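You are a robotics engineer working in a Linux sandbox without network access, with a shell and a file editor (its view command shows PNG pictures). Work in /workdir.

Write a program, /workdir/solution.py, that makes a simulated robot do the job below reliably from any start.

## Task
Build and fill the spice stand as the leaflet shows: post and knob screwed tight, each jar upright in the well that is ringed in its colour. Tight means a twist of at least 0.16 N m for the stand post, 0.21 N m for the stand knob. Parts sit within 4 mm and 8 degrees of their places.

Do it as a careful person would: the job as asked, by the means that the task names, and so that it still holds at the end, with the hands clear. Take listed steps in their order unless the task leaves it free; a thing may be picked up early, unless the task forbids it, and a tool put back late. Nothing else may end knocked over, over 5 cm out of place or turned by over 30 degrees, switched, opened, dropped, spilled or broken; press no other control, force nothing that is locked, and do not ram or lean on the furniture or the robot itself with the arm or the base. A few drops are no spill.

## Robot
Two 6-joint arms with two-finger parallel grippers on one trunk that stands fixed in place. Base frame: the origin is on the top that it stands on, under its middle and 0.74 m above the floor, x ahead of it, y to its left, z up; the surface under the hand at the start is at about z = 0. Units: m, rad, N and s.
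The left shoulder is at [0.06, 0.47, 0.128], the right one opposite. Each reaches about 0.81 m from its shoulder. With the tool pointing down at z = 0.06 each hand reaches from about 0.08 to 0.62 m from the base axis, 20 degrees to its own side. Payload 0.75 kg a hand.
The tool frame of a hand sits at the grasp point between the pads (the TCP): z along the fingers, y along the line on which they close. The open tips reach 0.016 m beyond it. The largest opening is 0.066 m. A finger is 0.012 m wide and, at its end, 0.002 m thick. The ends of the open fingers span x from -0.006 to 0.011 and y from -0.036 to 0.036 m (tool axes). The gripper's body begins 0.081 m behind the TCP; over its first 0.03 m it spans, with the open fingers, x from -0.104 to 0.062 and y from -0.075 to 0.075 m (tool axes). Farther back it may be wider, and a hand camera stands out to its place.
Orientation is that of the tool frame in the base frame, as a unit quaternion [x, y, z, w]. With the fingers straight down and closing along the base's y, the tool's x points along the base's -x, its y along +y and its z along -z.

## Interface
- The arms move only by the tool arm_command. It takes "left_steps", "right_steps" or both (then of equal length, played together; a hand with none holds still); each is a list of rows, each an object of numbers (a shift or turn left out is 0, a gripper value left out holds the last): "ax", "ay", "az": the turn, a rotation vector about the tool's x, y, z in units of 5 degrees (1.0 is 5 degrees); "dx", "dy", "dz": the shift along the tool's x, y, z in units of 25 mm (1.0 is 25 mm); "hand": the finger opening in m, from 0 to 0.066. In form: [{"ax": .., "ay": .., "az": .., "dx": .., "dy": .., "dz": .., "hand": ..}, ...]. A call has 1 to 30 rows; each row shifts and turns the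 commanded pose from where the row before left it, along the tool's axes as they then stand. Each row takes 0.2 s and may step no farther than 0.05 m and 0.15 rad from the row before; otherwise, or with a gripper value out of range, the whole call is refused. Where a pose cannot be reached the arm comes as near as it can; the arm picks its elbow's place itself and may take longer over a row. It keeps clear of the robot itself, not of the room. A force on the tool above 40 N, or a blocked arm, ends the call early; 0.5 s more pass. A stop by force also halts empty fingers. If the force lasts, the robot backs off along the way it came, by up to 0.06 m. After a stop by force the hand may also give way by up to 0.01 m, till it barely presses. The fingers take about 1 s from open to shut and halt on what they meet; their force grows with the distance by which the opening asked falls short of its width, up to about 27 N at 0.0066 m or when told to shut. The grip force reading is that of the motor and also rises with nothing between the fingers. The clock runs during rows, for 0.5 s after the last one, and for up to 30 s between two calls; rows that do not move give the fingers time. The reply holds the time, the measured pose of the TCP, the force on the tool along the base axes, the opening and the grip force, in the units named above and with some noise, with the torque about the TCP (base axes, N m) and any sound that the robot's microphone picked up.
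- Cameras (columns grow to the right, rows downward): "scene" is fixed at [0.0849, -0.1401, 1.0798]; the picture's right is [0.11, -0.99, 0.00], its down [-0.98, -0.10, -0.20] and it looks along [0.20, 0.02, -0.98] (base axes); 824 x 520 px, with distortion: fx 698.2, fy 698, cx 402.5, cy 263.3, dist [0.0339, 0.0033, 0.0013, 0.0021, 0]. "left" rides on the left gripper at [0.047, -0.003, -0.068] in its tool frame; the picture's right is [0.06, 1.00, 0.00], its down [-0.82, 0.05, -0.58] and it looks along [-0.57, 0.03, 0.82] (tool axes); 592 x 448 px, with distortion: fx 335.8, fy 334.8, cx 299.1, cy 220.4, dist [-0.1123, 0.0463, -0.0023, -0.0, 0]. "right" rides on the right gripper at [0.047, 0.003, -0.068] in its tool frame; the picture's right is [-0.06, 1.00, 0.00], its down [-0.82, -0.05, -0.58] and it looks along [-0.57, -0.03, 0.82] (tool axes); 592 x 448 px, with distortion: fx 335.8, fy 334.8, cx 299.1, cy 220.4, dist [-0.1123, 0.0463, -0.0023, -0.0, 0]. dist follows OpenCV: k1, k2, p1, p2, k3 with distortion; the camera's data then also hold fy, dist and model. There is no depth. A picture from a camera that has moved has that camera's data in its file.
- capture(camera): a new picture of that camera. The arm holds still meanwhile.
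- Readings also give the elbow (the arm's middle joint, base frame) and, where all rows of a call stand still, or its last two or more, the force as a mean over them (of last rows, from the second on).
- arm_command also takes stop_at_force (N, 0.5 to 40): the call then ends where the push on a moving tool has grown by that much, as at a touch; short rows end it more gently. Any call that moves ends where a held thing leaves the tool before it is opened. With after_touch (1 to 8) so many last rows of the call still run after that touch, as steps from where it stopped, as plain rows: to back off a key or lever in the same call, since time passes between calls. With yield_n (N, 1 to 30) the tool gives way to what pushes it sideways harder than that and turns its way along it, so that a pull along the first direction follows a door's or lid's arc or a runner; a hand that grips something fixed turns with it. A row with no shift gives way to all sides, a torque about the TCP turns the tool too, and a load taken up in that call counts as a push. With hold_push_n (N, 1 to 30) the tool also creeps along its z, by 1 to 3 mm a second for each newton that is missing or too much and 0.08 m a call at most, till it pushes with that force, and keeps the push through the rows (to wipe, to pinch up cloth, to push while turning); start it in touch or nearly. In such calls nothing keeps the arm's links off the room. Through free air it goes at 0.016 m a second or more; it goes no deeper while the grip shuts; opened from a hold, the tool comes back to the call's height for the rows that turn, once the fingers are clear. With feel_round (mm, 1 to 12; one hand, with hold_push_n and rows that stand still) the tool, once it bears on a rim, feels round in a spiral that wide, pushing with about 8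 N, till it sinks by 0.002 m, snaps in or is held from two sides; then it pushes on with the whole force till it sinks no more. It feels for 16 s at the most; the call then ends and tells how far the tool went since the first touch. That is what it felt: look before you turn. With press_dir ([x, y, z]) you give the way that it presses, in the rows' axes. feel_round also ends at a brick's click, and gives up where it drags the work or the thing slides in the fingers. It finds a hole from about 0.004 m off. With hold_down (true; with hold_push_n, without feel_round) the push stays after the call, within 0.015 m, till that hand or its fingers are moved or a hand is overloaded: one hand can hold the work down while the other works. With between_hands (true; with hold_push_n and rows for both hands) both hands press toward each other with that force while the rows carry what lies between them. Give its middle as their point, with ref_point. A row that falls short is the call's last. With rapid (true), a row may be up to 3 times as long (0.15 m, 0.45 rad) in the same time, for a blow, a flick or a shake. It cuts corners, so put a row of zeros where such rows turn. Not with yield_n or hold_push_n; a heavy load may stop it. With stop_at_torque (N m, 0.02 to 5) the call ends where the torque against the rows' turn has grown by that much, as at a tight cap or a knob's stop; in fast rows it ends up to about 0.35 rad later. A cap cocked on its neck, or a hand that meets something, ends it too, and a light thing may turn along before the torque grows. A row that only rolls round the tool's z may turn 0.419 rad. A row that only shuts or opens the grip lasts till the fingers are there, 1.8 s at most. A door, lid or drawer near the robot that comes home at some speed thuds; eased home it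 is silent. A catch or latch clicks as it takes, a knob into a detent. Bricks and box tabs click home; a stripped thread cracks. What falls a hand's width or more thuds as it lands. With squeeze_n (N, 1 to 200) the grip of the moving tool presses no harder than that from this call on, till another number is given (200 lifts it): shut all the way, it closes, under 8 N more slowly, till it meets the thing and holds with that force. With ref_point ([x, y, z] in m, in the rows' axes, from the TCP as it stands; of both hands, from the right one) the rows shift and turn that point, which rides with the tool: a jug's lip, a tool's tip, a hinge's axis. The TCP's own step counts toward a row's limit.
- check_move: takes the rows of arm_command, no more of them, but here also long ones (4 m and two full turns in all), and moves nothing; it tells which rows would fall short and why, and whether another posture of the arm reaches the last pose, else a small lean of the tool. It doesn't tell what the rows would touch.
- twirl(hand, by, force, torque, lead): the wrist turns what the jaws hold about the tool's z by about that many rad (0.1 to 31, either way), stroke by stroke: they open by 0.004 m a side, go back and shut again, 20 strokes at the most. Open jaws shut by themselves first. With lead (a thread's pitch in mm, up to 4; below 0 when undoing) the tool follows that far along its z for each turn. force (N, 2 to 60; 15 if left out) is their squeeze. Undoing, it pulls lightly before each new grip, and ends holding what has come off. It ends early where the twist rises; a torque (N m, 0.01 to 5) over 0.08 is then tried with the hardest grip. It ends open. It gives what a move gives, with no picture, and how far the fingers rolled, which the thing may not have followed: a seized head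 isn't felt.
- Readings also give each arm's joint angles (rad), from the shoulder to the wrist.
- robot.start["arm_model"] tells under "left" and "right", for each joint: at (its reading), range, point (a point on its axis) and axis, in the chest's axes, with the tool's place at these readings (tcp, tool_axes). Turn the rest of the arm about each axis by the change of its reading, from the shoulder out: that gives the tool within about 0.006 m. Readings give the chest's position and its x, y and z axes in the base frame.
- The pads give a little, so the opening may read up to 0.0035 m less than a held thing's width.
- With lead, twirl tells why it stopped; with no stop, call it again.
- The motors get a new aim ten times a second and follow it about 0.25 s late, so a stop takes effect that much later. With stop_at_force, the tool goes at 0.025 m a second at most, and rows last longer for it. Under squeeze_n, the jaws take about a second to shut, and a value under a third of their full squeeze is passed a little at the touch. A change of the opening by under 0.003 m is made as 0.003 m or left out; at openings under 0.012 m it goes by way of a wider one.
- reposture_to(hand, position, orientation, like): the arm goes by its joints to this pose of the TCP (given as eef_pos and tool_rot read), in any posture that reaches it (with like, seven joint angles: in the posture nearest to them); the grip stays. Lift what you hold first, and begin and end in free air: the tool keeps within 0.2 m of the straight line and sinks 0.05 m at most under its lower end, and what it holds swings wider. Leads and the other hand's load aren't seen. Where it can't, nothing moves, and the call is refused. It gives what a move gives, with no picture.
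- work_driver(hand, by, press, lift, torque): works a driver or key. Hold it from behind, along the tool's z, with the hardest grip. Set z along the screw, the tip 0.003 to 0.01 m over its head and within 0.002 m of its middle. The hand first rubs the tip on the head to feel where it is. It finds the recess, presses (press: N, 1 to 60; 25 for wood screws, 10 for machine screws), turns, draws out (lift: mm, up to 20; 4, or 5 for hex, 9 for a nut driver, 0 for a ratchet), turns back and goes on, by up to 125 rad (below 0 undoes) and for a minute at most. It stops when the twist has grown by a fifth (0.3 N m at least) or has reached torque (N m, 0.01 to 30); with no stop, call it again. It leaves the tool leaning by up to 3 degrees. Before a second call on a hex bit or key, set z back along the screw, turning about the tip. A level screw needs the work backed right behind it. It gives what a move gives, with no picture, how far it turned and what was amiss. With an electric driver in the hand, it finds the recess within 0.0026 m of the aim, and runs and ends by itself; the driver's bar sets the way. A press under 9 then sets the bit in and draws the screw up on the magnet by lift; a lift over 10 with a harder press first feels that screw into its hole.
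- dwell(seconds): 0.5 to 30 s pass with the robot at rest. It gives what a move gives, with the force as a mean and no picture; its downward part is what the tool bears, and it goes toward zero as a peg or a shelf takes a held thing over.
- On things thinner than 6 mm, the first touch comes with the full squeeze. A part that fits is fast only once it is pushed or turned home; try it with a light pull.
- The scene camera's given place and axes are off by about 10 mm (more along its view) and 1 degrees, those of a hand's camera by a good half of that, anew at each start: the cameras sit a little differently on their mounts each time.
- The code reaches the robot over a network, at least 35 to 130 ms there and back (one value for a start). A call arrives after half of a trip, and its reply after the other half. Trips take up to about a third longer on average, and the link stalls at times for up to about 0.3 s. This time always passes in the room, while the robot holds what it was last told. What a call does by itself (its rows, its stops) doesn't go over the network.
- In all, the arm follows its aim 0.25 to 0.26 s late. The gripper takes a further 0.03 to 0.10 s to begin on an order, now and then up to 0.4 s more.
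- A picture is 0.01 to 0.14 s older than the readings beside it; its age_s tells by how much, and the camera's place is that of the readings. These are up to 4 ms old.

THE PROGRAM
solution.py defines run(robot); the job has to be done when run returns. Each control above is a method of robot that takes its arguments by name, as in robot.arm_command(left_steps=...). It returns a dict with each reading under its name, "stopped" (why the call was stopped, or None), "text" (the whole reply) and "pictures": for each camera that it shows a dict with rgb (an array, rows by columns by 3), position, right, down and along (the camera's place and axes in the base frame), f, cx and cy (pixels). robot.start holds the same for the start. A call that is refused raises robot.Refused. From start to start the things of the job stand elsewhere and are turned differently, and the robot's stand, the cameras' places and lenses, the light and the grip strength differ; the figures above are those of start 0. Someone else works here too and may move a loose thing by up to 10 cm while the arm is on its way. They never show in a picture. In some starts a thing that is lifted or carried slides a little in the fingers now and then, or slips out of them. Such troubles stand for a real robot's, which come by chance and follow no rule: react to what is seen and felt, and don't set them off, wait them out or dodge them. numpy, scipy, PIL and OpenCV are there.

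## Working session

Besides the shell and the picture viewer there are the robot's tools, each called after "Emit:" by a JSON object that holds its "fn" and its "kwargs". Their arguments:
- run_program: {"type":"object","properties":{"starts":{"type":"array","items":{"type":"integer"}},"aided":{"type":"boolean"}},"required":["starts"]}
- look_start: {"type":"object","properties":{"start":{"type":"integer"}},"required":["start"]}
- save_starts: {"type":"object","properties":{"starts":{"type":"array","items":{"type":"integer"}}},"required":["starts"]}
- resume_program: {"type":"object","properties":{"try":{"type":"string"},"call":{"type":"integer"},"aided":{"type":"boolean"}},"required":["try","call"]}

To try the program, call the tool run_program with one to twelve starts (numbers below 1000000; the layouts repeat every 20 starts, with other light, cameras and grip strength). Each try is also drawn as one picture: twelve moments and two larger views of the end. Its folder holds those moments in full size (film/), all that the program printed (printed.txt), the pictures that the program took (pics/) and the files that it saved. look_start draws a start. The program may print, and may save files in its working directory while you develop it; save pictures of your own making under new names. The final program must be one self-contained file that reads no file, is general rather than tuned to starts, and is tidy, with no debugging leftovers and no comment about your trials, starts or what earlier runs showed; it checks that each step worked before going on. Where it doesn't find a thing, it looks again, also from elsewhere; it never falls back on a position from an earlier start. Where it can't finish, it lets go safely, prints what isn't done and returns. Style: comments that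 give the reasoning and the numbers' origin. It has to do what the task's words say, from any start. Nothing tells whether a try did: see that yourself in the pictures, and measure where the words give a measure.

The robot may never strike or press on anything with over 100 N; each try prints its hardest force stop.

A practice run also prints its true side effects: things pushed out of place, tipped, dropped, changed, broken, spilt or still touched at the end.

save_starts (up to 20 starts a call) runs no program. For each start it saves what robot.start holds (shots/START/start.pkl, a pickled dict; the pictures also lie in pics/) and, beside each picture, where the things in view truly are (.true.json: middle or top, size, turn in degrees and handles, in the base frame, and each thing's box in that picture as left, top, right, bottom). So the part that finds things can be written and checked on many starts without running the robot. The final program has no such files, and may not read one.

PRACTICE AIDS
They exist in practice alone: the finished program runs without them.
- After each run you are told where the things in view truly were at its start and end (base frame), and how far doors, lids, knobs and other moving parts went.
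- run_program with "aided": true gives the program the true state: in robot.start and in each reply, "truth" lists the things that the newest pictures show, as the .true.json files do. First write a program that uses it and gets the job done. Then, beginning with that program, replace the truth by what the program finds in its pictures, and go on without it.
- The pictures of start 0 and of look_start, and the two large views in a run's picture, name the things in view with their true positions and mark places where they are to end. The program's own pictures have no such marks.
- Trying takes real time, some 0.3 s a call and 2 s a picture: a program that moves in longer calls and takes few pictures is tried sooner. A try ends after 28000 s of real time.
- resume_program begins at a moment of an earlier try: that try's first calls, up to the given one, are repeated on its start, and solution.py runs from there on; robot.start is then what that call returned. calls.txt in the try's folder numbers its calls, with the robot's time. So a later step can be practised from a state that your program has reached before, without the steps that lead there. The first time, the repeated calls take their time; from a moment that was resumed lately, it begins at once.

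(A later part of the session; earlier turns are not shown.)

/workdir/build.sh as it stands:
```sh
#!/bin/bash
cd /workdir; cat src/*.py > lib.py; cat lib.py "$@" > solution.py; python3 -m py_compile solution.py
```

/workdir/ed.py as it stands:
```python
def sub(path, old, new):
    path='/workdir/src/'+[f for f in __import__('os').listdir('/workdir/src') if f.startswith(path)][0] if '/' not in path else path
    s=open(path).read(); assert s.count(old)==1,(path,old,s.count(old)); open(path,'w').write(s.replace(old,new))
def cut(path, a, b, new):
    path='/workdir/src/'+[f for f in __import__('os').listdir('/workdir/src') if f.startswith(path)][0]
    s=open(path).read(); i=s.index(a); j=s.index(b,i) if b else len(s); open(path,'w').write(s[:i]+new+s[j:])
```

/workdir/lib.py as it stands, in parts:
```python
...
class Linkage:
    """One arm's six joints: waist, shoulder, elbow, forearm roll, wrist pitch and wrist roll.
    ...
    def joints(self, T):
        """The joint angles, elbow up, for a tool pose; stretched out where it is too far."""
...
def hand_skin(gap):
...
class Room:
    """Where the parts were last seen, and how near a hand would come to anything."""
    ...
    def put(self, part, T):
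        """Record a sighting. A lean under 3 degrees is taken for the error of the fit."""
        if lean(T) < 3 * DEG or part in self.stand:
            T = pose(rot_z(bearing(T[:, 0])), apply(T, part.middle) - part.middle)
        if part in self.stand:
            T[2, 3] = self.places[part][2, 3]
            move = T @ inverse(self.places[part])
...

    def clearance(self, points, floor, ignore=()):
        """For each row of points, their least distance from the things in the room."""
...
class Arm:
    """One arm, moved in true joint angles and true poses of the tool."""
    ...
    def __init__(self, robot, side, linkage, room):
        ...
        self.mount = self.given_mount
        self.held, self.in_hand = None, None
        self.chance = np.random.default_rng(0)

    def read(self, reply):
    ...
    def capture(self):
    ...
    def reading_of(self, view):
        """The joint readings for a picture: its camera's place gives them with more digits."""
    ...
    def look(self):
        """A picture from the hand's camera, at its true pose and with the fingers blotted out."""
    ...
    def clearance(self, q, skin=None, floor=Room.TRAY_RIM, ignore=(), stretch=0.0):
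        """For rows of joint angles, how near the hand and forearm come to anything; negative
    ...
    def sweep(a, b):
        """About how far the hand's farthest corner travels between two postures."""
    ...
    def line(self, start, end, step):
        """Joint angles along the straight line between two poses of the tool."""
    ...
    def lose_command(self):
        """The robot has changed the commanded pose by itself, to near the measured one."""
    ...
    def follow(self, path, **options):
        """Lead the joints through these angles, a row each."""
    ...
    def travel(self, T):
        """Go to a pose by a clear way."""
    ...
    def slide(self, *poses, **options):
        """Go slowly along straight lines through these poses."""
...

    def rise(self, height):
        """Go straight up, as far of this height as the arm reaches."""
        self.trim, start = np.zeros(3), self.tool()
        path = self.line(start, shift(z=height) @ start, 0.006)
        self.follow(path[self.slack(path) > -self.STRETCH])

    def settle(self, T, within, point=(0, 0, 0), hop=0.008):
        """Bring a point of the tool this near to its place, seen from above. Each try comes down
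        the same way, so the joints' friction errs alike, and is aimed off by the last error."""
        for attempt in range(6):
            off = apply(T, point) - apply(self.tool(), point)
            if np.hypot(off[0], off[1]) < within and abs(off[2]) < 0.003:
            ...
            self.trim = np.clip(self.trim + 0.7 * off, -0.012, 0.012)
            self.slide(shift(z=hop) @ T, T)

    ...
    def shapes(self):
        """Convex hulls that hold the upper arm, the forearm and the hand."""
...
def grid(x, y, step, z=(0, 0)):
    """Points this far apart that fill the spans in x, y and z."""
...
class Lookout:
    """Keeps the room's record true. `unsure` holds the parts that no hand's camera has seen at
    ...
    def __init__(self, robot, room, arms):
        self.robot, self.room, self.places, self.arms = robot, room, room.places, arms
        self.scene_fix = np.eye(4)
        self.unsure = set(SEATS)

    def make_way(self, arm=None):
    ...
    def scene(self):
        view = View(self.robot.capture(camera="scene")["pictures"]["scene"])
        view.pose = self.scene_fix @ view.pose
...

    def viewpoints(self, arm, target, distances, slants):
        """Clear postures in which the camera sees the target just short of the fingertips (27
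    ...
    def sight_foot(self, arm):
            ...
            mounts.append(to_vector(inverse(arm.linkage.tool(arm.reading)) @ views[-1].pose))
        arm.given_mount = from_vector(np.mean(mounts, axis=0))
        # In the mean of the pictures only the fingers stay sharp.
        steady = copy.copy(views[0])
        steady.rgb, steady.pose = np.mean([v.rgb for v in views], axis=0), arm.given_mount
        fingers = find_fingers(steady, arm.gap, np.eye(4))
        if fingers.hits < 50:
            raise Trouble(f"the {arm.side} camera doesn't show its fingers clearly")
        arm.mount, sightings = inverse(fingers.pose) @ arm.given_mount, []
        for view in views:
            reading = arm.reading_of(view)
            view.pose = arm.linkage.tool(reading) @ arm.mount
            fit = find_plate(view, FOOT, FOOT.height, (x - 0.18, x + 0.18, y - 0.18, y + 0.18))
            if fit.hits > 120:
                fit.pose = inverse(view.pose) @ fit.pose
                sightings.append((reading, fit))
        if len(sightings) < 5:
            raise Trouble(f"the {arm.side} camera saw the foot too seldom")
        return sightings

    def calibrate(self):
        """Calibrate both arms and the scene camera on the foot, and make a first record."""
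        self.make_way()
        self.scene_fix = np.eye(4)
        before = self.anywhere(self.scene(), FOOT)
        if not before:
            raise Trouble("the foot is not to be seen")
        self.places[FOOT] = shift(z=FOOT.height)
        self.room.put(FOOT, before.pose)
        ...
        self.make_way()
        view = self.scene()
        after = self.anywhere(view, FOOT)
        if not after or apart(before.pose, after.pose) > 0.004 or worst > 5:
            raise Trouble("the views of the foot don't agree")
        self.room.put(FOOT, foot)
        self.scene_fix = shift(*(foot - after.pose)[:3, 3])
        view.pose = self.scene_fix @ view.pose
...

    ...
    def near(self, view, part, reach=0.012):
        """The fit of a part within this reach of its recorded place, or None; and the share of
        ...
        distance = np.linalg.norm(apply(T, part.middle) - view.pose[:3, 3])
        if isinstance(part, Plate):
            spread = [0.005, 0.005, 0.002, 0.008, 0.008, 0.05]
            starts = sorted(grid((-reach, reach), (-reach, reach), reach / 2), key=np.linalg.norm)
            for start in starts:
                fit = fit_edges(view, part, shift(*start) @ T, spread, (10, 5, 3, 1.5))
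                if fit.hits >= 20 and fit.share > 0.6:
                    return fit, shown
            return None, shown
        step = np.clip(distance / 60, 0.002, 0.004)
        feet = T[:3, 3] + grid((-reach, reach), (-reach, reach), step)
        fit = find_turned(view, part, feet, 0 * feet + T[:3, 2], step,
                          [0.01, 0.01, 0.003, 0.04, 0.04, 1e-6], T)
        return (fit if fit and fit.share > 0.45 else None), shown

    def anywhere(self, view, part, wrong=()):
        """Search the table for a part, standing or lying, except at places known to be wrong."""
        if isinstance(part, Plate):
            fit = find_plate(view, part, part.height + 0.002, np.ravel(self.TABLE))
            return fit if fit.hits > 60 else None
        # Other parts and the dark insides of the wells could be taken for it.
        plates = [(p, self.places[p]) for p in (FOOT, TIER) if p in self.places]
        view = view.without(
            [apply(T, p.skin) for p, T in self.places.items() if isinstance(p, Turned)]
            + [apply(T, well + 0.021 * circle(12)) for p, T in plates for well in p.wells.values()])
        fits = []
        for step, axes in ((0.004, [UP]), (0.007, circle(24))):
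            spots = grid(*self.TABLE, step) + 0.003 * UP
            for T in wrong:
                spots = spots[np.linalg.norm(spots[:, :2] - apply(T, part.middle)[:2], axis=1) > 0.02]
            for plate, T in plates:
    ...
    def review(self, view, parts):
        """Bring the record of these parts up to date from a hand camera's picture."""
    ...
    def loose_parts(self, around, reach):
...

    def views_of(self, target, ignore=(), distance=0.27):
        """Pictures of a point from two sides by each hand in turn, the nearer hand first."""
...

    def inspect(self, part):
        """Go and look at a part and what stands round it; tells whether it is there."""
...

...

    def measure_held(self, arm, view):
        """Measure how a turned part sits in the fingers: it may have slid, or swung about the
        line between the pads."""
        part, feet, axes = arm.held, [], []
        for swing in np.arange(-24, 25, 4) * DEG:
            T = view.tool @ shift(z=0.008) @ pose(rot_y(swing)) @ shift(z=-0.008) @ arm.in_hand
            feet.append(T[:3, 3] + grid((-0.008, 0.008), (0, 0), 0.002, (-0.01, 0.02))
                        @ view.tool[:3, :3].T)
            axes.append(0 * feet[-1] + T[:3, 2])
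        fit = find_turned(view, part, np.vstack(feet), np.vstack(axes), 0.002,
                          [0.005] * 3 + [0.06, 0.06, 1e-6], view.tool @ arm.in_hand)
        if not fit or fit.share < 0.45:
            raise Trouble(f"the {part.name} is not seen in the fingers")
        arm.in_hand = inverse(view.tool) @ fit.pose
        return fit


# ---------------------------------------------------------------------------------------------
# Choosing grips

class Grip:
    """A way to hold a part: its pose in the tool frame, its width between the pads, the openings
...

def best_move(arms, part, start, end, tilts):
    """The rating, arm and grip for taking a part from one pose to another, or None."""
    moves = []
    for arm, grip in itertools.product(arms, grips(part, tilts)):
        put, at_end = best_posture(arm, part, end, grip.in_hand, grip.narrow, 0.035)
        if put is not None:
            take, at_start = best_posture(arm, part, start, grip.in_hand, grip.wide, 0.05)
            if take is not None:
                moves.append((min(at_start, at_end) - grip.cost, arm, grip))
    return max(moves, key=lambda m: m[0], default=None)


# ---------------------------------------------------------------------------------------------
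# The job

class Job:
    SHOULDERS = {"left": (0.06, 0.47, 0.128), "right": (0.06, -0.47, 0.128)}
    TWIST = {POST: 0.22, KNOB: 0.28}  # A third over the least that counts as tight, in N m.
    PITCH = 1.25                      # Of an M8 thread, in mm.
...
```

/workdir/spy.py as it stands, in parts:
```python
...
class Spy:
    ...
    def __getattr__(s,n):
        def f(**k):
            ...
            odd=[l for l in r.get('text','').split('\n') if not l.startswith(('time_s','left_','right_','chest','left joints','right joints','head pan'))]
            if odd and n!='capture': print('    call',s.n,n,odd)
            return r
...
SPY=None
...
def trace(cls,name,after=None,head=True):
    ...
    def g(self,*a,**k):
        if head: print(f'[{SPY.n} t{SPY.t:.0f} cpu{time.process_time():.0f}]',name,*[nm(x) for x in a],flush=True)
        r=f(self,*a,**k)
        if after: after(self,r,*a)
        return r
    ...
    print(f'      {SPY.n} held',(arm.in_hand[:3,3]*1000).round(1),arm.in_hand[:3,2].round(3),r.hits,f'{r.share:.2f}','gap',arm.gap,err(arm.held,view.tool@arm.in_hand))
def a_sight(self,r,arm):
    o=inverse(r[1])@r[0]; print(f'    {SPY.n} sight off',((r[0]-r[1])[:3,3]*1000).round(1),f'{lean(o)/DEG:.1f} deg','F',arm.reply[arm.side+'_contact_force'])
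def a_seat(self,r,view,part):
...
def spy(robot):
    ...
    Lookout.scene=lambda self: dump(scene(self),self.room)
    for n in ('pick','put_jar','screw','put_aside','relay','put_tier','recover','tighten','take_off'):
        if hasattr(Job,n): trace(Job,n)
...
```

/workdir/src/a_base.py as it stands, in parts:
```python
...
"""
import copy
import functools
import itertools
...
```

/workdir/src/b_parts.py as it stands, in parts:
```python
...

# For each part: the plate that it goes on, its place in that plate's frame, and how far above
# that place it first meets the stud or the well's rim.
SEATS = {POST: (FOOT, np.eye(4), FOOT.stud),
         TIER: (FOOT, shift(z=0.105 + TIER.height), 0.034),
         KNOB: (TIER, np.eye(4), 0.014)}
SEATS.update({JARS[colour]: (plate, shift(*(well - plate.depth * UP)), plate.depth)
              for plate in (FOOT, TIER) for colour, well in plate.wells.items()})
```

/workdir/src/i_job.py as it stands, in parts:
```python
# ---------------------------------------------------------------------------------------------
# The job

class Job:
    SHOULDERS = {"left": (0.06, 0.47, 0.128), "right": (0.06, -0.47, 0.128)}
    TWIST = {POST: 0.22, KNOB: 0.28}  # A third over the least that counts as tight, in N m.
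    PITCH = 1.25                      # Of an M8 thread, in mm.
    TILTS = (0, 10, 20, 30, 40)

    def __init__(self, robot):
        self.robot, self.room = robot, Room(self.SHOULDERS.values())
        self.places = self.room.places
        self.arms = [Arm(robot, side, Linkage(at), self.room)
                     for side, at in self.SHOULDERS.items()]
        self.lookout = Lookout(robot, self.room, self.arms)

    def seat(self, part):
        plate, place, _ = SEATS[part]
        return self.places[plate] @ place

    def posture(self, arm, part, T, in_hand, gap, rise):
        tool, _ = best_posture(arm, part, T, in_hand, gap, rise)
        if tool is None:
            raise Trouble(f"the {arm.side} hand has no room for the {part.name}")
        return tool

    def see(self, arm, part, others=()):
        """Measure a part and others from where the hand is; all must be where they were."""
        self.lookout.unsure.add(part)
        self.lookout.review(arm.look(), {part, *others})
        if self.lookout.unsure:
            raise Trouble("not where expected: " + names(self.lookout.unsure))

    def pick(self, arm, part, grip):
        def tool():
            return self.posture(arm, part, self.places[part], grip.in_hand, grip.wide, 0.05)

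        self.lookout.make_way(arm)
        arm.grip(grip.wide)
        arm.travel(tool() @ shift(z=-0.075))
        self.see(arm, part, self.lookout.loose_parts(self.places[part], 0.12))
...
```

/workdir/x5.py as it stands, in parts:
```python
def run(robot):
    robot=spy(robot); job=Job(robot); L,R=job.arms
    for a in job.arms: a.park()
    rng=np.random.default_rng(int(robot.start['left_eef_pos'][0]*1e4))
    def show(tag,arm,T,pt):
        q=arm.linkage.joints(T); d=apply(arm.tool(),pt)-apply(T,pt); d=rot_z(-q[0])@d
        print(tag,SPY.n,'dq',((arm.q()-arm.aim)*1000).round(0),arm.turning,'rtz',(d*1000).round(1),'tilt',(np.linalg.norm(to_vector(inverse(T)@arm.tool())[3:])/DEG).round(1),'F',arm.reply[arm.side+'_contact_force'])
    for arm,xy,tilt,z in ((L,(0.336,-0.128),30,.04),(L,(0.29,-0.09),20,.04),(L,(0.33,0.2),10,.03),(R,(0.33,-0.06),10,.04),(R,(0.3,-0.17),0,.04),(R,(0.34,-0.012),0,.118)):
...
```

Emit:
{"fn": "run_program", "kwargs": {"starts": [4], "aided": true}}

```text
start 4: the program ran to its end; ended at 142 s after 85 calls; force stops 0; side effects: none; picture: runs/016_start4/film.png
truly, at the start (base frame, m): spice stand foot middle [0.332, -0.062, 0.022], turned -86.0 degrees; spice tier middle [0.33, -0.396, 0.014], turned -63.0 degrees; green oregano jar middle [0.34, 0.226, 0.042], turned -4.0 degrees; white sea salt jar middle [0.262, 0.295, 0.042], turned 3.0 degrees; red paprika jar middle [0.418, 0.158, 0.042], turned 10.0 degrees; blue thyme jar middle [0.334, 0.37, 0.042], turned 17.0 degrees; yellow mustard jar middle [0.412, 0.302, 0.042], turned -4.0 degrees; brown cumin jar middle [0.268, 0.151, 0.042], turned 3.0 degrees; orange cayenne jar middle [0.259, 0.367, 0.042], turned 10.0 degrees; purple sage jar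 middle [0.343, 0.155, 0.042], turned 17.0 degrees; black allspice jar middle [0.265, 0.223, 0.042], turned -4.0 degrees; teal parsley jar middle [0.408, 0.374, 0.042], turned 3.0 degrees; pink ginger jar middle [0.337, 0.298, 0.042], turned 10.0 degrees; stand post middle [0.38, -0.254, 0.074], turned -88.0 degrees; stand knob middle [0.27, -0.258, 0.023], turned -88.0 degrees; cream parts tray middle [0.329, -0.356, 0.01], turned -88.0 degrees
truly, at the end (base frame, m): spice stand foot middle [0.332, -0.062, 0.022], turned -86.0 degrees; spice tier middle [0.33, -0.396, 0.014], turned -63.0 degrees; green oregano jar middle [0.34, 0.226, 0.042], turned -4.0 degrees; white sea salt jar middle [0.262, 0.295, 0.042], turned 3.0 degrees; red paprika jar middle [0.418, 0.158, 0.042], turned 10.0 degrees; blue thyme jar middle [0.334, 0.37, 0.042], turned 17.0 degrees; yellow mustard jar middle [0.412, 0.302, 0.042], turned -4.0 degrees; brown cumin jar middle [0.268, 0.151, 0.042], turned 3.0 degrees; orange cayenne jar middle [0.259, 0.367, 0.042], turned 10.0 degrees; purple sage jar middle [0.343, 0.155, 0.042], turned 17.0 degrees; black allspice jar middle [0.265, 0.223, 0.042], turned -4.0 degrees; teal parsley jar middle [0.408, 0.374, 0.042], turned 3.0 degrees; pink ginger jar middle [0.337, 0.298, 0.042], turned 10.0 degrees; stand post middle [0.38, -0.254, 0.074], turned -88.0 degrees; stand knob middle [0.27, -0.258, 0.023], turned -88.0 degrees; spice leaflet middle [0.598, -0.022, 0.133], turned -90.0 degrees
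```

```bash
cd /workdir && sed -e 's/  */ /g' runs/016_start4/log.txt | cut -c1-130; cat runs/016_start4/printed.txt | tail -5
```

```text
left (0.336, -0.128) 30 [-1.16 0.82 0.79 0.07 1.01 -0.13] [0.0129]
 45 6 dq [ -1. 10. -24. 3. 18. 1.] [-1. 1. -1. 1. 1. -1.] rtz [0.1 0.4 1.2] tilt 0.3 F [-4.9, 12.0, -3.2]
 19 7 dq [ -1. 3. -14. 4. 11. -4.] [-1. -1. 1. 1. -1. -1.] rtz [0.2 0.2 1.7] tilt 0.2 F [5.6, -12.9, 2.0]
set 7 dq [ -1. 3. -14. 4. 11. -4.] [-1. -1. 1. 1. -1. -1.] rtz [0.2 0.2 1.7] tilt 0.2 F [5.6, -12.9, 2.0]
 10 8 dq [-1. 0. -0. 2. 2. -0.] [-1. -1. 1. 1. -1. -1.] rtz [-0.6 -0. -1.1] tilt 0.2 F [5.8, -13.5, 1.7]
 0 9 dq [ -1. -2. -10. 4. 8. -3.] [-1. -1. 1. 1. -1. -1.] rtz [0.7 0.1 4.5] tilt 0.3 F [5.7, -10.9, 1.1]
left (0.336, -0.128) 30 [-1.15 0.79 0.84 0.06 0.99 -0.13] [0.0172]
 45 11 dq [ 2. -10. 18. 0. -11. 0.] [-1. 1. -1. 1. 1. -1.] rtz [-0.8 1.5 0.7] tilt 0.2 F [-5.1, 10.9, -2.8]
 19 12 dq [-1. -5. 12. 6. -7. -2.] [-1. -1. 1. 1. -1. -1.] rtz [-0.8 0.5 -0.6] tilt 0.2 F [5.9, -13.1, 1.5]
set 15 dq [-1. 2. -4. 1. 3. 3.] [-1. -1. 1. 1. -1. -1.] rtz [-0.2 -0.5 -0. ] tilt 0.3 F [6.8, -12.6, 1.1]
 10 16 dq [-1. -2. 5. 1. -1. 2.] [-1. -1. 1. 1. -1. -1.] rtz [-1.1 -0.3 0.1] tilt 0.3 F [5.6, -12.3, 1.1]
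 0 17 dq [-1. -0. 5. 4. -1. 1.] [-1. 1. 1. 1. -1. -1.] rtz [-1.3 0. -1. ] tilt 0.3 F [-0.3, 0.1, 2.1]
left (0.29, -0.09) 20 [-1.2 0.7 0.96 0.06 1.14 -0.16] [0.0296]
 45 19 dq [ 4. -3. -2. -2. 1. 7.] [-1. 1. -1. 1. 1. -1.] rtz [0.2 1.9 2.1] tilt 0.2 F [-4.2, 10.8, -3.3]
 19 20 dq [-0. -2. -6. 4. 3. 4.] [-1. -1. 1. 1. -1. -1.] rtz [0.9 0.8 3.6] tilt 0.5 F [4.5, -9.8, 2.2]
set 21 dq [-0. -1. 4. -0. -5. 6.] [-1. -1. 1. 1. -1. -1.] rtz [-0.1 -0.3 -2.4] tilt 0.4 F [4.3, -10.8, 1.6]
 10 22 dq [ -1. -6. 14. 2. -12. 4.] [-1. 1. 1. 1. -1. -1.] rtz [-0.8 -0.6 -3. ] tilt 0.4 F [1.3, -2.3, 2.6]
 0 23 dq [ -1. -4. 10. 2. -10. 4.] [-1. 1. 1. 1. -1. -1.] rtz [-0.7 -0.3 -3.2] tilt 0.4 F [1.5, -1.3, 3.0]
left (0.29, -0.09) 20 [-1.19 0.7 0.95 0.06 1.14 -0.16] [0.0291]
 45 25 dq [-1. -5. 5. 2. -1. -3.] [-1. 1. -1. 1. 1. -1.] rtz [-0.6 -0.3 1.5] tilt 0.2 F [-3.9, 9.9, -2.8]
 19 26 dq [ -2. -5. -12. 7. 8. -6.] [-1. -1. 1. 1. -1. -1.] rtz [1.6 0.4 6.4] tilt 0.6 F [3.7, -8.4, 2.1]
set 30 dq [-0. 1. -4. 5. 3. -1.] [-1. -1. 1. 1. -1. -1.] rtz [-0.7 -0.1 0.7] tilt 0.2 F [4.5, -11.4, 1.4]
 10 31 dq [-2. -4. 11. 7. -9. -3.] [-1. 1. 1. 1. -1. -1.] rtz [-1.4 -1.1 -1.5] tilt 0.3 F [1.8, -2.0, 2.8]
 0 32 dq [-2. 4. -7. 3. 4. -1.] [-1. 1. 1. 1. -1. -1.] rtz [-0.3 -1.7 -0.8] tilt 0.1 F [0.3, -1.3, 3.3]
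left (0.33, 0.2) 10 [-0.78 -0.02 1.82 -0. 1.17 0. ] [0.0878]
 45 34 dq [ 5. 6. -5. 2. -10. 7.] [-1. 1. -1. 1. -1. -1.] rtz [ 4. 2.7 -0.1] tilt 0.6 F [-4.8, 3.0, -1.6]
 19 35 dq [ 1. -1. 1. 3. -3. 1.] [-1. 1. 1. 1. -1. -1.] rtz [0.5 1.3 0.2] tilt 0.3 F [-0.1, 0.0, 2.4]
set 37 dq [ -1. 2. 6. 3. -10. 0.] [ 1. 1. 1. 1. -1. 1.] rtz [-0.1 0.1 -2.2] tilt 0.3 F [-1.1, -0.1, 2.2]
 10 38 dq [-1. 2. -2. 7. -2. 0.] [ 1. 1. 1. 1. -1. 1.] rtz [0.2 1.1 0.4] tilt 0.5 F [0.4, -0.7, 2.7]
 0 39 dq [-1. 2. -3. 7. 0. 0.] [ 1. 1. 1. 1. -1. 1.] rtz [0.1 1.1 0.6] tilt 0.5 F [0.7, -0.1, 3.5]
left (0.33, 0.2) 10 [-0.79 -0. 1.8 0. 1.17 -0. ] [0.0922]
 45 41 dq [-1. 1. -8. 6. 0. -0.] [-1. 1. -1. 1. -1. -1.] rtz [2.2 1.2 2. ] tilt 0.5 F [-3.5, 4.6, -2.1]
 19 42 dq [-4. 3. -4. 6. 1. -2.] [-1. 1. 1. 1. -1. -1.] rtz [ 1. -0. 0.] tilt 0.4 F [0.5, -0.3, 2.7]
set 44 dq [-6. 6. -2. 8. -6. -5.] [-1. 1. 1. 1. -1. -1.] rtz [ 0.5 -0.3 -0.3] tilt 0.4 F [0.3, -0.3, 2.2]
 10 45 dq [-4. 3. -1. 6. -5. -5.] [-1. 1. 1. 1. -1. -1.] rtz [-0.1 -0.1 0.3] tilt 0.3 F [-0.5, -0.7, 3.2]
 0 46 dq [-4. 1. -1. 6. -2. -5.] [-1. 1. 1. 1. -1. -1.] rtz [-0.8 -0.1 0.9] tilt 0.3 F [-0.4, -1.4, 3.0]
right (0.33, -0.06) 10 [ 0.99 0.39 1.45 0.01 1.12 -0.06] [0.1021]
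 45 49 dq [ 3. 4. -12. -1. -4. 1.] [ 1. 1. -1. -1. -1. 1.] rtz [4.5 1. 2.4] tilt 0.7 F [-4.1, -5.9, -1.7]
 19 50 dq [ 3. -1. 1. -3. -5. 1.] [ 1. 1. 1. -1. -1. 1.] rtz [0.9 0.5 0.2] tilt 0.3 F [1.0, 1.6, 2.7]
set 54 dq [ 2. -1. 3. -3. -5. -0.] [ 1. 1. 1. -1. -1. 1.] rtz [ 0.3 -0.6 -0.5] tilt 0.3 F [0.7, 1.3, 3.3]
 10 55 dq [ 2. 1. -0. -1. -4. -0.] [ 1. 1. 1. -1. -1. 1.] rtz [ 1.1 -0.1 -0.2] tilt 0.2 F [0.5, 0.5, 3.3]
 0 56 dq [ 2. 1. -2. -1. -3. -0.] [ 1. 1. 1. -1. -1. 1.] rtz [ 1.2 -0.1 0.1] tilt 0.2 F [1.1, 0.3, 2.5]
right (0.33, -0.06) 10 [ 0.98 0.38 1.48 0.01 1.11 -0.07] [0.1063]
 45 58 dq [ -3. 2. -11. -0. -0. -7.] [ 1. 1. -1. -1. -1. 1.] rtz [ 3.2 -1.6 2.3] tilt 0.5 F [-3.7, -5.9, -2.5]
 19 59 dq [-1. 0. -2. -0. -1. -5.] [ 1. 1. 1. -1. -1. 1.] rtz [ 0.8 -0.7 0.4] tilt 0.2 F [-0.4, 0.7, 3.4]
set 65 dq [ 2. 4. -10. -3. 5. 2.] [ 1. 1. 1. -1. -1. 1.] rtz [ 1.4 1.1 -0.1] tilt 0.2 F [0.6, 1.0, 2.1]
 10 66 dq [ 2. 4. -8. -3. 4. 2.] [ 1. 1. 1. -1. -1. 1.] rtz [ 1.2 1.1 -0.4] tilt 0.2 F [1.2, 1.0, 2.7]
 0 67 dq [ 2. 3. -5. -3. 2. 2.] [ 1. 1. 1. -1. -1. 1.] rtz [ 0.8 1.1 -0.7] tilt 0.2 F [1.1, 0.5, 2.4]
right (0.3, -0.17) 0 [0.89 0.17 1.77 0. 1.2 0.11] [0.1359]
 45 69 dq [ 2. 2. -13. -3. 6. 2.] [ 1. 1. -1. -1. -1. 1.] rtz [2.5 0. 2.8] tilt 0.3 F [-2.8, -5.1, -0.9]
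 19 70 dq [ 2. -2. 1. -3. 1. 2.] [ 1. 1. 1. -1. -1. 1.] rtz [-0.6 0. 0.3] tilt 0.2 F [0.3, 0.6, 2.5]
set 70 dq [ 2. -2. 1. -3. 1. 2.] [ 1. 1. 1. -1. -1. 1.] rtz [-0.6 0. 0.3] tilt 0.2 F [0.3, 0.6, 2.5]
 10 71 dq [ 2. 3. -0. -3. -3. 2.] [ 1. 1. 1. -1. -1. 1.] rtz [ 0.7 0.1 -1. ] tilt 0.2 F [0.3, -0.1, 3.4]
 0 72 dq [ 2. 0. -4. -3. 2. 2.] [ 1. 1. 1. -1. -1. 1.] rtz [0.9 0.1 1. ] tilt 0.2 F [-0.3, 0.6, 3.9]
right (0.3, -0.17) 0 [0.9 0.15 1.8 0. 1.19 0.12] [0.1322]
 45 74 dq [ 0. 5. -16. -5. 2. 1.] [ 1. 1. -1. -1. -1. 1.] rtz [ 4.8 -1.3 2.8] tilt 0.6 F [-2.9, -4.8, -0.9]
 19 75 dq [ 2. 1. -2. -5. -3. 3.] [ 1. 1. 1. -1. -1. 1.] rtz [ 1.4 -0.5 0. ] tilt 0.3 F [0.3, 0.9, 3.2]
set 76 dq [ 0. 1. -0. -2. -5. 0.] [ 1. 1. 1. -1. -1. 1.] rtz [ 0.3 -0.5 -0.1] tilt 0.3 F [1.0, 1.1, 2.6]
 10 77 dq [ 0. 2. -2. -2. -3. 0.] [ 1. 1. 1. -1. -1. 1.] rtz [ 0.5 -0.5 -0.2] tilt 0.2 F [0.4, 0.8, 2.7]
 0 78 dq [ 0. 0. -5. -2. 1. 0.] [ 1. 1. 1. -1. -1. 1.] rtz [ 0.5 -0.5 1.2] tilt 0.2 F [0.4, 0.7, 2.6]
none
right (0.34, -0.012) 0 [ 1.03 0.72 0.63 0. 1.79 -1.85] [0.0004]
 45 80 dq [-2. -1. -9. -3. 4. -4.] [ 1. 1. -1. -1. 1. 1.] rtz [ 0.4 -2. 3. ] tilt 0.4 F [-5.7, -10.6, -4.8]
 19 81 dq [ -2. 1. -11. -3. 4. -4.] [ 1. 1. -1. -1. 1. 1.] rtz [ 0.7 -2. 2.5] tilt 0.4 F [-6.4, -11.0, -5.3]
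set 83 dq [-0. 8. -8. -3. 1. 2.] [ 1. -1. 1. -1. -1. 1.] rtz [ 0. 0.6 -1.3] tilt 0.2 F [7.3, 13.2, 4.1]
 10 84 dq [ -0. 9. -12. -3. 1. 2.] [ 1. -1. 1. -1. -1. 1.] rtz [ 0.7 0.6 -1. ] tilt 0.2 F [7.6, 13.8, 3.7]
 0 85 dq [-0. 6. -8. -3. 0. 2.] [ 1. -1. 1. -1. -1. 1.] rtz [ 0.3 0.6 -0.6] tilt 0.2 F [7.9, 13.4, 3.7]
```

```bash
cd /workdir && python3 - <<'E'
from ed import *
# --- parts: resting heights and the leaflet's steps
cut('b','# For each part: the plate',None,'''# For each part: the plate that it goes on, its place in that plate's frame, and how far above
# that place it first meets the stud or the well's rim.
SEATS = {POST: (FOOT, np.eye(4), FOOT.stud),
         TIER: (FOOT, shift(z=0.105 + TIER.height), 0.034),
         KNOB: (TIER, np.eye(4), 0.014)}
SEATS.update({JARS[colour]: (plate, shift(*(well - plate.depth * UP)), plate.depth)
              for plate in (FOOT, TIER) for colour, well in plate.wells.items()})
STEPS = [[POST], [JARS[c] for c in FOOT.colours], [TIER], [KNOB], [JARS[c] for c in TIER.colours]]


def names(parts):
    return ", ".join(sorted(part.name for part in parts))


''')
# --- room
sub('e','''        """Record a sighting. A lean under 3 degrees is taken for the error of the fit."""
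        if lean(T) < 3 * DEG or part in self.stand:
            T = pose(rot_z(bearing(T[:, 0])), apply(T, part.middle) - part.middle)
        if part in self.stand:
''','''        """Record a sighting. A lean under 3 degrees is taken for the error of the fit, and a
        plate of the stand takes the whole stand along."""
        if lean(T) < 3 * DEG or part in self.stand:
            T = pose(rot_z(bearing(T[:, 0])), apply(T, part.middle) - part.middle)
        if part in self.stand and isinstance(part, Plate):
''')
# --- lookout
sub('g','self.scene_fix = np.eye(4)\n        self.unsure','self.scene_fix, self.scene_gain = np.eye(4), 1.0\n        self.unsure')
sub('g','view = View(self.robot.capture(camera="scene")["pictures"]["scene"])','view = View(self.robot.capture(camera="scene")["pictures"]["scene"], self.scene_gain)')
cut('g','        arm.given_mount = from_vector(np.mean','    def calibrate','''        arm.given_mount = from_vector(np.mean(mounts, axis=0))
        region = (x - 0.18, x + 0.18, y - 0.18, y + 0.18)
        fits = [(view, find_plate(view, FOOT, FOOT.height, region)) for view in views]
        fits = [(view, fit) for view, fit in fits if fit.hits > 120]
        if len(fits) < 5:
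            raise Trouble(f"the {arm.side} camera saw the foot too seldom")
        gain = colour_gain([(view, fit.pose) for view, fit in fits])
        arm.gain = arm.gain * gain
        # In the mean of the pictures only the fingers stay sharp.
        steady = copy.copy(views[0])
        steady.rgb = (np.mean([view.rgb for view in views], axis=0) * gain).astype(np.float32)
        steady.pose = arm.given_mount
        fingers = find_fingers(steady, arm.gap, np.eye(4))
        if fingers.hits < 50:
            raise Trouble(f"the {arm.side} camera doesn't show its fingers clearly")
        arm.mount = inverse(fingers.pose) @ arm.given_mount
        for view, fit in fits:
            fit.pose = inverse(view.pose) @ fit.pose
        return [(arm.reading_of(view), fit) for view, fit in fits]

''')
sub('g','''        before = self.anywhere(self.scene(), FOOT)
        if not before:
            raise Trouble("the foot is not to be seen")
''','''        view = self.scene()
        before = self.anywhere(view, FOOT)
        if not before:
            raise Trouble("the foot is not to be seen")
        self.scene_gain = self.scene_gain * colour_gain([(view, before.pose)])
''')
cut('g','    def views_of(','    def inspect','''    def views_of(self, target, ignore=(), distance=0.27, slants=(20, 35, 50), arms=None):
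        """Pictures of a point from two sides by each hand in turn, the nearer hand first."""
        for arm in arms or sorted(self.arms, key=lambda a: abs(target - a.linkage.shoulder)[1]):
            self.make_way(arm)
            q, eyes = self.viewpoints(arm, target, [distance], slants)
            if len(q):
                rays = target + np.linspace(0.02, 0.6, 20)[:, None] * (eyes - target)[:, None]
                hidden = self.room.clearance(rays, -1, (arm.side, *ignore)) < 0.01
                cost = hidden + 0.3 * arm.sweep(q, arm.q()) + 0.1 * abs(q[:, 5])
                for _ in range(2):
                    best = q[cost.argmin()]
                    cost += 2 * (arm.sweep(q, best) < 0.15)
                    arm.travel(arm.linkage.tool(best))
                    yield arm.look()

''')
cut('g','    def measure_held',None,'''    def measure_held(self, arm, view):
        """Measure how a part sits in the fingers: it may have slid, or swung about the line
        between the pads."""
        part = arm.held
        swung = [view.tool @ pose(rot_y(a * DEG), 0.008 * UP) @ shift(z=-0.008) @ arm.in_hand
                 for a in sorted(range(-32, 33, 4), key=abs)]
        if isinstance(part, Plate):
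            fit = max((fit_edges(view, part, T, [0.005] * 3 + [0.05] * 3, (16, 8, 4, 2, 1.5))
                       for T in swung[:9]), key=lambda f: f.score)
        else:
            slides = grid((-0.008, 0.008), (0, 0), 0.002, (-0.01, 0.024)) @ view.tool[:3, :3].T
            fit = find_turned(view, part, np.vstack([T[:3, 3] + slides for T in swung]),
                              np.repeat([T[:3, 2] for T in swung], len(slides), axis=0), 0.002,
                              [0.005] * 3 + [0.06, 0.06, 1e-6], swung[0])
        if not fit or fit.share < 0.55:
            raise Trouble(f"the {part.name} is not seen in the fingers")
        arm.in_hand = inverse(view.tool) @ fit.pose
        return fit


''')
# --- plan
cut('h','    if isinstance(part, Plate):\n        sides','def best_move','''    if isinstance(part, Plate):
        sides = [T]
    else:
        if lean(T) > 45 * DEG:  # The first side has the pads level.
            axes = pose(turn_onto(UP, T[:3, 2]) @ rot_z(bearing(T[:3, 2])))
        else:  # The first side is the one that the hand is turned to now.
            axes = arm.tool() @ in_hand
        axes = turn_onto(axes[:3, 2], T[:3, 2]) @ axes[:3, :3]
        sides = [pose(axes @ rot_z(a), T[:3, 3]) for a in np.arange(0, 360, 15) * DEG]
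    tools = np.array(sides) @ inverse(in_hand)
    q = np.array([[arm.linkage.joints(shift(z=z) @ tool) for z in (0, rise / 3, rise)]
                  for tool in tools])
    slack = arm.slack(q.reshape(-1, 6)).reshape(-1, 3)
    inside = (slack[:, 0] > -arm.STRETCH / 2) & (slack[:, 2] > -arm.STRETCH)
    if not inside.any():
        return None, -1.0
    tools, q, slack = tools[inside], q[inside], slack[inside].min(axis=1)
    clear = arm.clearance(q.reshape(-1, 6), hand_skin(gap), Room.TRAY_FLOOR, [part], arm.STRETCH)
    clear = clear.reshape(-1, 3).min(axis=1)
    rating = (np.minimum(clear, 0.014) + 0.3 * np.minimum(slack, 0.02)
              - 0.0015 * abs(q[:, 0, 5]) - 0.003 * arm.sweep(q[:, 0], arm.q()).clip(0, 0.3))
    # A hand that is already there doesn't turn for a small gain.
    there = np.linalg.norm(tools[:, :3, :3] - arm.tool()[:3, :3], axis=(1, 2)) < 0.15
    there &= apart(T, arm.tool()) < 0.08
    k = np.where(clear > 0.003, rating + 0.004 * there, -1).argmax()
    return (tools[k], rating[k]) if clear[k] > 0.003 else (None, -1.0)


''')
cut('h','def best_move',None,'''def best_move(arms, part, start, end, tilts):
    """The rating, arm and grip for taking a part from one pose to another, or None."""
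    moves = []
    for arm, grip in itertools.product(arms, grips(part, tilts)):
        put, at_end = best_posture(arm, part, end, grip.in_hand, grip.narrow, hover(part))
        if put is not None:
            take, at_start = best_posture(arm, part, start, grip.in_hand, grip.wide, 0.05)
            if take is not None:
                moves.append((min(at_start, at_end) - grip.cost, arm, grip))
    return max(moves, key=lambda m: m[0], default=None)


def hover(part):
    """The height over its seat at which a part is lined up: 5 mm clear of the stud or rim."""
    return SEATS[part][2] + 0.005


''')
sub('f','''    def rise(self, height):
        """Go straight up, as far of this height as the arm reaches."""
        self.trim, start = np.zeros(3), self.tool()
        path = self.line(start, shift(z=height) @ start, 0.006)
        self.follow(path[self.slack(path) > -self.STRETCH])
''','''    def above(self, T, height):
        """The pose this far above T, or as far as the arm reaches."""
        path = self.line(T, shift(z=height) @ T, 0.002)
        return shift(z=height * np.mean(self.slack(path) > -self.STRETCH)) @ T

    def rise(self, height):
        self.trim = np.zeros(3)
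        self.slide(self.above(self.tool(), height))
''')
sub('f','self.slide(shift(z=hop) @ T, T)','self.slide(self.above(T, 0.008), T)')
sub('f','point=(0, 0, 0), hop=0.008):','point=(0, 0, 0)):')
sub('f','for attempt in range(6):\n            off','for _ in range(6):\n            off')
sub('f','self.held, self.in_hand = None, None','self.held, self.in_hand, self.grip_used = None, None, None')
open('/workdir/src/i_job.py','w').write('''# ---------------------------------------------------------------------------------------------
# The job

class Job:
    SHOULDERS = {"left": (0.06, 0.47, 0.128), "right": (0.06, -0.47, 0.128)}
    TWIST = {POST: 0.22, KNOB: 0.28}  # A third over the least that counts as tight, in N m.
    PITCH = 1.25     # Of an M8 thread, in mm.
    THREAD = 0.0055  # How far over its seat a screwed part comes to rest on the thread.

    def __init__(self, robot):
        self.robot, self.room = robot, Room(self.SHOULDERS.values())
        self.places = self.room.places
        self.arms = [Arm(robot, side, Linkage(at), self.room)
                     for side, at in self.SHOULDERS.items()]
        self.lookout = Lookout(robot, self.room, self.arms)
        self.came_from = None  # Where the part in hand was taken.

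    def seat(self, part):
        plate, place, _ = SEATS[part]
        return self.places[plate] @ place

    def posture(self, arm, part, T, in_hand, gap, rise):
        tool, _ = best_posture(arm, part, T, in_hand, gap, rise)
        if tool is None:
            raise Trouble(f"the {arm.side} hand has no room for the {part.name}")
        return tool

    # Taking and leaving

    def see(self, arm, part, others=()):
        """Measure a part and others from where the hand is; all must be where they were."""
        self.lookout.unsure.add(part)
        self.lookout.review(arm.look(), {part, *others})
        if self.lookout.unsure:
            raise Trouble("not where expected: " + names(self.lookout.unsure))

    def centre(self, arm, part, grip):
        """With the open fingers round a part, put them right by what the camera shows."""
        within = 0.001 if part in self.TWIST else 0.002
        for _ in range(4):
            self.see(arm, part)
            T = self.posture(arm, part, self.places[part], grip.in_hand, grip.wide, 0.0)
            if apart(T, arm.tool()) < 1.2 * within and abs((T - arm.tool())[2, 3]) < 0.004:
                return
            arm.settle(T, within)

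    def approach(self, arm, part, grip):
        """Look at a part from close by, then lower the open fingers round it."""
        def tool():
            return self.posture(arm, part, self.places[part], grip.in_hand, grip.wide, 0.02)

        arm.grip(grip.wide)
        T = self.posture(arm, part, self.places[part], grip.in_hand, grip.wide, 0.02)
        back = T @ shift(z=-0.075)
        arm.travel(back if arm.clearance(arm.linkage.joints(back)) > 0.01 else arm.above(T, 0.06))
        self.see(arm, part, self.lookout.loose_parts(self.places[part], 0.2))
        T = tool()
        arm.travel(arm.above(T, 0.05))
        if arm.slide(T, stop_at_force=25):
            raise Trouble(f"the hand met something on its way down to the {part.name}")
        self.centre(arm, part, grip)

    def pick(self, arm, part, grip):
        self.approach(arm, part, grip)
        arm.grip(0.0)
        self.came_from = self.places.pop(part)
        arm.held, arm.grip_used, arm.in_hand = part, grip, inverse(arm.tool()) @ self.came_from
        self.check_hold(arm)
        arm.rise(0.05)
        self.check_hold(arm)

    @staticmethod
    def holds(arm):
        # The pads give by up to 3.5 mm, and their slope takes up to 3 mm more.
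        return -0.009 < arm.gap - arm.grip_used.width < 0.003

    def check_hold(self, arm):
        if not self.holds(arm):
            raise Trouble(f"the fingers stand {arm.gap * 1000:.0f} mm apart: "
                          f"they don't hold the {arm.held.name}")

    def let_go(self, arm, T):
        """Open the fingers and rise; the part is then expected at T."""
        part = arm.held
        arm.grip(arm.grip_used.narrow)
        arm.held = None
        self.room.put(part, T)
        self.lookout.unsure.add(part)
        arm.rise(0.04)

    # Putting in place

    def sight(self, arm, watcher):
        """The held part's offset from its seat, and the seat, from one picture by the watcher."""
        plate, place, _ = SEATS[arm.held]
        view = watcher.look()
        if watcher is not arm:
            view.tool = arm.tool()
            view = view.without(arm.shapes())
        self.check_hold(arm)
        self.lookout.measure_held(arm, view)
        fit, shown = self.lookout.near(view, plate, 0.008)
        if fit:
            self.room.put(plate, fit.pose)
        elif shown > 0.2:
            self.lookout.unsure.add(plate)
            raise Trouble(f"the {plate.name} is not where it was")
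        seat = (fit.pose if fit else self.places[plate]) @ place
        return inverse(seat) @ view.tool @ arm.in_hand, seat

    def align(self, arm, watcher):
        """Bring the held part over its stud or well. Gives the tool's pose for its seat."""
        part, height = arm.held, hover(arm.held)

        def tool(seat):
            return self.posture(arm, part, seat, arm.in_hand, arm.grip_used.narrow, height)

        # The chamfers catch 2 mm on a stud and 3.5 mm in a well; each move errs by 0.8 mm.
        within = 0.0013 if part in JARS.values() else 0.0008
        for attempt in range(7):
            off, seat = self.sight(arm, watcher)
            T = tool(seat)
            if (np.hypot(*off[:2, 3]) < within + 0.00015 * attempt
                    and abs(off[2, 3] - height) < 0.004 and lean(off) < 2 * DEG):
                return T
            if off[2, 3] < height - 0.004:
                arm.rise(height + 0.008 - off[2, 3])
            arm.slide(shift(z=height) @ T)
            arm.settle(shift(z=height) @ T, within, arm.in_hand[:3, 3])
        raise Trouble(f"the {part.name} can't be brought over its place")

    def lower(self, arm, watcher, rest):
        """Carry the held part to its stud or well and lower it till it rests this far over its
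        seat. Gives its pose there."""
        part, entry = arm.held, SEATS[arm.held][2]
        T = self.posture(arm, part, self.seat(part), arm.in_hand, arm.grip_used.narrow, hover(part))
        arm.travel(arm.above(T, hover(part) + 0.025))
        for _ in range(4):
            T = self.align(arm, watcher)
            # The first step is short, so that a part which lands on the rim is hardly pressed.
            for step, height in enumerate((entry - 0.006, rest - 0.002, rest - 0.002)):
                arm.slide(shift(z=height) @ T, stop_at_force=25)
                off, seat = self.sight(arm, watcher)
                if off[2, 3] > entry - 0.0025:
                    break
                if step and off[2, 3] < rest + 0.003:
                    return seat @ off
                arm.trim[2] -= np.clip(off[2, 3] - height, -0.004, 0.004)
            arm.rise(hover(part) + 0.01 - off[2, 3])
        raise Trouble(f"the {part.name} doesn't go down into its place")

    def misfit(self, part, off):
        """What is amiss with a part at this offset from its seat, or None. The task allows 4 mm
        and 8 degrees; the rest is left for the error of the measurement."""
        turn = np.linalg.norm(to_vector(off)[3:]) if isinstance(part, Plate) else lean(off)
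        distance = np.linalg.norm(apply(off, part.middle) - part.middle)
        if distance > 0.003 or turn > 5 * DEG:
            return f"the {part.name} is {distance * 1000:.0f} mm and {turn / DEG:.0f} degrees off"
        return None

    def check_seat(self, view, part):
        """Count a part to the stand if this picture shows it in its place."""
        plate, place, _ = SEATS[part]
        on, fit = self.lookout.near(view, plate, 0.008)[0], self.lookout.near(view, part, 0.006)[0]
        if not fit:
            raise Trouble(f"the {part.name} is not seen in its place")
        amiss = self.misfit(part, inverse((on.pose if on else self.places[plate]) @ place) @ fit.pose)
        if amiss:
            self.room.put(part, fit.pose)
            raise Trouble(amiss)
        self.accept(part)

    def accept(self, part):
        self.places[part] = self.seat(part)
        self.room.stand.add(part)
        self.lookout.unsure.discard(part)

    def tighten(self, arm, part, grip):
        """Screw down the part that stands on its stud between the fingers."""
        for _ in range(6):
            arm.read(self.robot.twirl(hand=arm.side, by=31, force=20, lead=self.PITCH,
                                      torque=self.TWIST[part]))
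            arm.lose_command()
            tight = "twist" in (arm.reply["stopped"] or "")
            arm.grip(grip.wide)
            if tight:
                arm.rise(0.03)
                return self.check_seat(arm.look(), part)
            self.lookout.review(arm.look(), [SEATS[part][0]])
            self.centre(arm, part, grip)
        raise Trouble(f"the {part.name} doesn't get tight")

    def post_watcher(self, arm):
        """The held tier fills its own hand's picture, so the other hand watches from the side."""
        watcher = next(other for other in self.arms if other is not arm)
        target = self.places[FOOT][:3, 3] + 0.09 * UP
        for view in self.lookout.views_of(target, self.room.stand, 0.36, [45], [watcher]):
            fit, _ = self.lookout.near(view, FOOT)
            if fit:
                self.room.put(FOOT, fit.pose)
                return watcher
        self.lookout.unsure.add(FOOT)
        raise Trouble(f"the {watcher.side} hand can't watch the post")

    # Setting down elsewhere

    def put_aside(self, arm, spot):
        part = arm.held

        def tool():
            return self.posture(arm, part, spot, arm.in_hand, arm.grip_used.narrow, 0.03)

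        arm.travel(arm.above(tool(), 0.04))
        self.lookout.measure_held(arm, arm.look())
        T = tool()
        arm.slide(shift(z=0.012) @ T)
        arm.settle(shift(z=0.012) @ T, 0.004)
        arm.slide(shift(z=-0.002) @ T, stop_at_force=25)
        self.let_go(arm, spot)
        self.see(arm, part)

    def spare_spots(self, part):
        """Places where a part can stand on a flat, bare surface: those of one tint all round in
        the scene camera's picture, away from all that is recorded."""
        self.lookout.make_way()
        view = self.lookout.scene()
        spots = grid((0.19, 0.45), (-0.4, 0.4), 0.01) + 0.002 * UP
        rings = np.vstack([r * circle(16) for r in np.array([0.3, 0.7, 1]) * (part.radius + 0.014)])
        tints = tint(view.colours(view.pixels(spots[:, None] + rings)))
        even = np.nan_to_num(abs(tints - tints.mean(axis=1, keepdims=True)).max(axis=(1, 2)), nan=1)
        room = self.room.clearance(spots[:, None] + 0.015 * UP, -1, [part]) - part.radius
        spots = spots[(even < 0.035) & (room > 0.025)]
        # Those that both arms reach best come first.
        spots = spots[np.argsort(np.max([np.linalg.norm(spots - arm.linkage.shoulder, axis=1)
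                                         for arm in self.arms], axis=0))]
        while len(spots):
            yield shift(*spots[0] + (part.height if isinstance(part, Plate) else 0) * UP)
            spots = spots[np.linalg.norm(spots - spots[0], axis=1) > 0.04]

    def tilts(self, part):
        """The tool's tilts in degrees for putting a part in place. Screwing needs none."""
        return [0] if part in self.TWIST else [0, 10, 20, 30, 40]

    def relay(self, part, better_than):
        """Stand a part upright where an arm can take it on to its place, if that makes for two
        moves that are rated better than this. Tells whether it did."""
        lying = lean(self.places[part]) > 45 * DEG
        tilts, moves = [-50, 50, 60, 70] if lying else [-20, 0, 10, 20, 30, 40], []
        for spot in self.spare_spots(part):
            first = best_move(self.arms, part, self.places[part], spot, tilts)
            second = first and best_move(self.arms, part, spot, self.seat(part), self.tilts(part))
            if second:
                moves.append((min(first[0], second[0]), *first[1:], spot))
            if len(moves) == 3:
                break
        rating, arm, grip, spot = max(moves, key=lambda m: m[0], default=(-1, None, None, None))
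        if rating <= better_than:
            return False
        self.pick(arm, part, grip)
        self.put_aside(arm, spot)
        return True

    # The order of work

    def install(self, part):
        """Take a part a step on toward its place, from wherever it is."""
        off = inverse(self.seat(part)) @ self.places[part]
        if part not in self.TWIST and not self.misfit(part, off):
            return self.accept(part)
        on_stud = (part in self.TWIST and np.hypot(*off[:2, 3]) < 0.004 and lean(off) < 5 * DEG
                   and abs(off[2, 3]) < self.THREAD + 0.003)
        move = best_move(self.arms, part, self.places[part], self.seat(part), self.tilts(part))
        rating, arm, grip = move or (-1, None, None)
        # With less than 6 mm to spare, a way in two moves may be the safer one.
        if rating < 0.006 and not on_stud and self.relay(part, rating + 0.004):
            return None
        if not move:
            raise Trouble(f"there is no way to bring the {part.name} to its place")
        self.lookout.make_way(arm)
        if on_stud:
            self.approach(arm, part, grip)
            return self.tighten(arm, part, grip)
        watcher = self.post_watcher(arm) if part is TIER else arm
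        self.pick(arm, part, grip)
        if part in self.TWIST:
            self.room.put(part, self.lower(arm, watcher, self.THREAD))
            arm.held = None
            return self.tighten(arm, part, grip)
        self.lower(arm, watcher, 0.0)
        self.let_go(arm, self.seat(part))
        view = watcher.look()
        return self.check_seat(view if watcher is arm else view.without(arm.shapes()), part)

    def recover(self):
        """After a trouble: get the hands clear and empty, and doubt what may have been hit."""
        for arm in self.arms:
            arm.read(self.robot.dwell(seconds=0.5))
            if arm.held and not self.holds(arm):
                part, arm.held = arm.held, None
                below = shift(*(arm.tool() @ arm.in_hand)[:2, 3], self.came_from[2, 3])
                self.room.put(part, below)
                self.lookout.unsure.update(self.lookout.loose_parts(below, 0.15), [FOOT])
                arm.grip(arm.grip_used.narrow)
            if arm.clearance(arm.q()) < arm.MARGIN:
                arm.rise(0.05)
        for arm in self.arms:
            if arm.held:
                self.free_hand(arm)

    def free_hand(self, arm):
        part = arm.held
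        back = [self.came_from] if lean(self.came_from) == 0 else []
        for spot in itertools.chain(back, self.spare_spots(part)):
            if best_posture(arm, part, spot, arm.in_hand, arm.grip_used.narrow, 0.03)[0] is not None:
                self.lookout.make_way(arm)
                return self.put_aside(arm, spot)
        raise Trouble(f"there is no place to set the {part.name} down")

    def next_part(self):
        """The next part in the leaflet's order. Wells far from the jars' side are filled first."""
        for step in STEPS:
            left = [part for part in step if part not in self.room.stand]
            if left:
                return min(left, key=lambda part: self.seat(part)[1, 3])
        return None

    def work(self):
        calibrated, tries, troubled = False, collections.Counter(), False
        while not calibrated or self.next_part():
            part = calibrated and self.next_part()
            tries[part] += 1
            if tries[part] > 10:
                break
            try:
                if troubled:
                    self.recover()
                    troubled = False
                if calibrated:
                    self.lookout.make_sure()
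                    self.install(part)
                else:
                    self.lookout.calibrate()
                    calibrated = True
            except (Trouble, self.robot.Refused) as trouble:
                print("Trouble:", trouble)
                troubled = True
        self.lookout.make_way()
        undone = set(SEATS) - self.room.stand
        print("Not in place: " + names(undone) if undone else "The stand is built and filled.")


def run(robot):
    Job(robot).work()
''')
sub('a','import copy\n','import collections\nimport copy\n')
E
python3 - <<'E'
s=open('/workdir/spy.py').read()
s=s.replace("""def a_sight(self,r,arm):
    o=inverse(r[1])@r[0]; print(f'    {SPY.n} sight off',((r[0]-r[1])[:3,3]*1000).round(1),""","""def a_sight(self,r,arm,w):
    o=r[0]; print(f'    {SPY.n} sight off',(r[1][:3,:3]@o[:3,3]*1000).round(1),""")
s=s.replace("('pick','put_jar','screw','put_aside','relay','put_tier','recover','tighten','take_off')","('install','pick','lower','put_aside','relay','recover','tighten','free_hand','post_watcher')")
s=s.replace("f(self,*a,**k)\n        if after","f(self,*a,**k)\n        if after")
s=s.replace("print('    call',s.n,n,odd)","print('    call',s.n,n,f't{s.t:.0f}',str(odd)[:400])")
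s+='''
def run(robot):
    robot=spy(robot)
    try: Job(robot).work()
    except Exception: traceback.print_exc(file=__import__('sys').stdout)
    print('END',SPY.n,SPY.t,SPY.shots,time.process_time())
'''
open('/workdir/spy.py','w').write(s)
E
./build.sh spy.py
```

```text
(no output)
```

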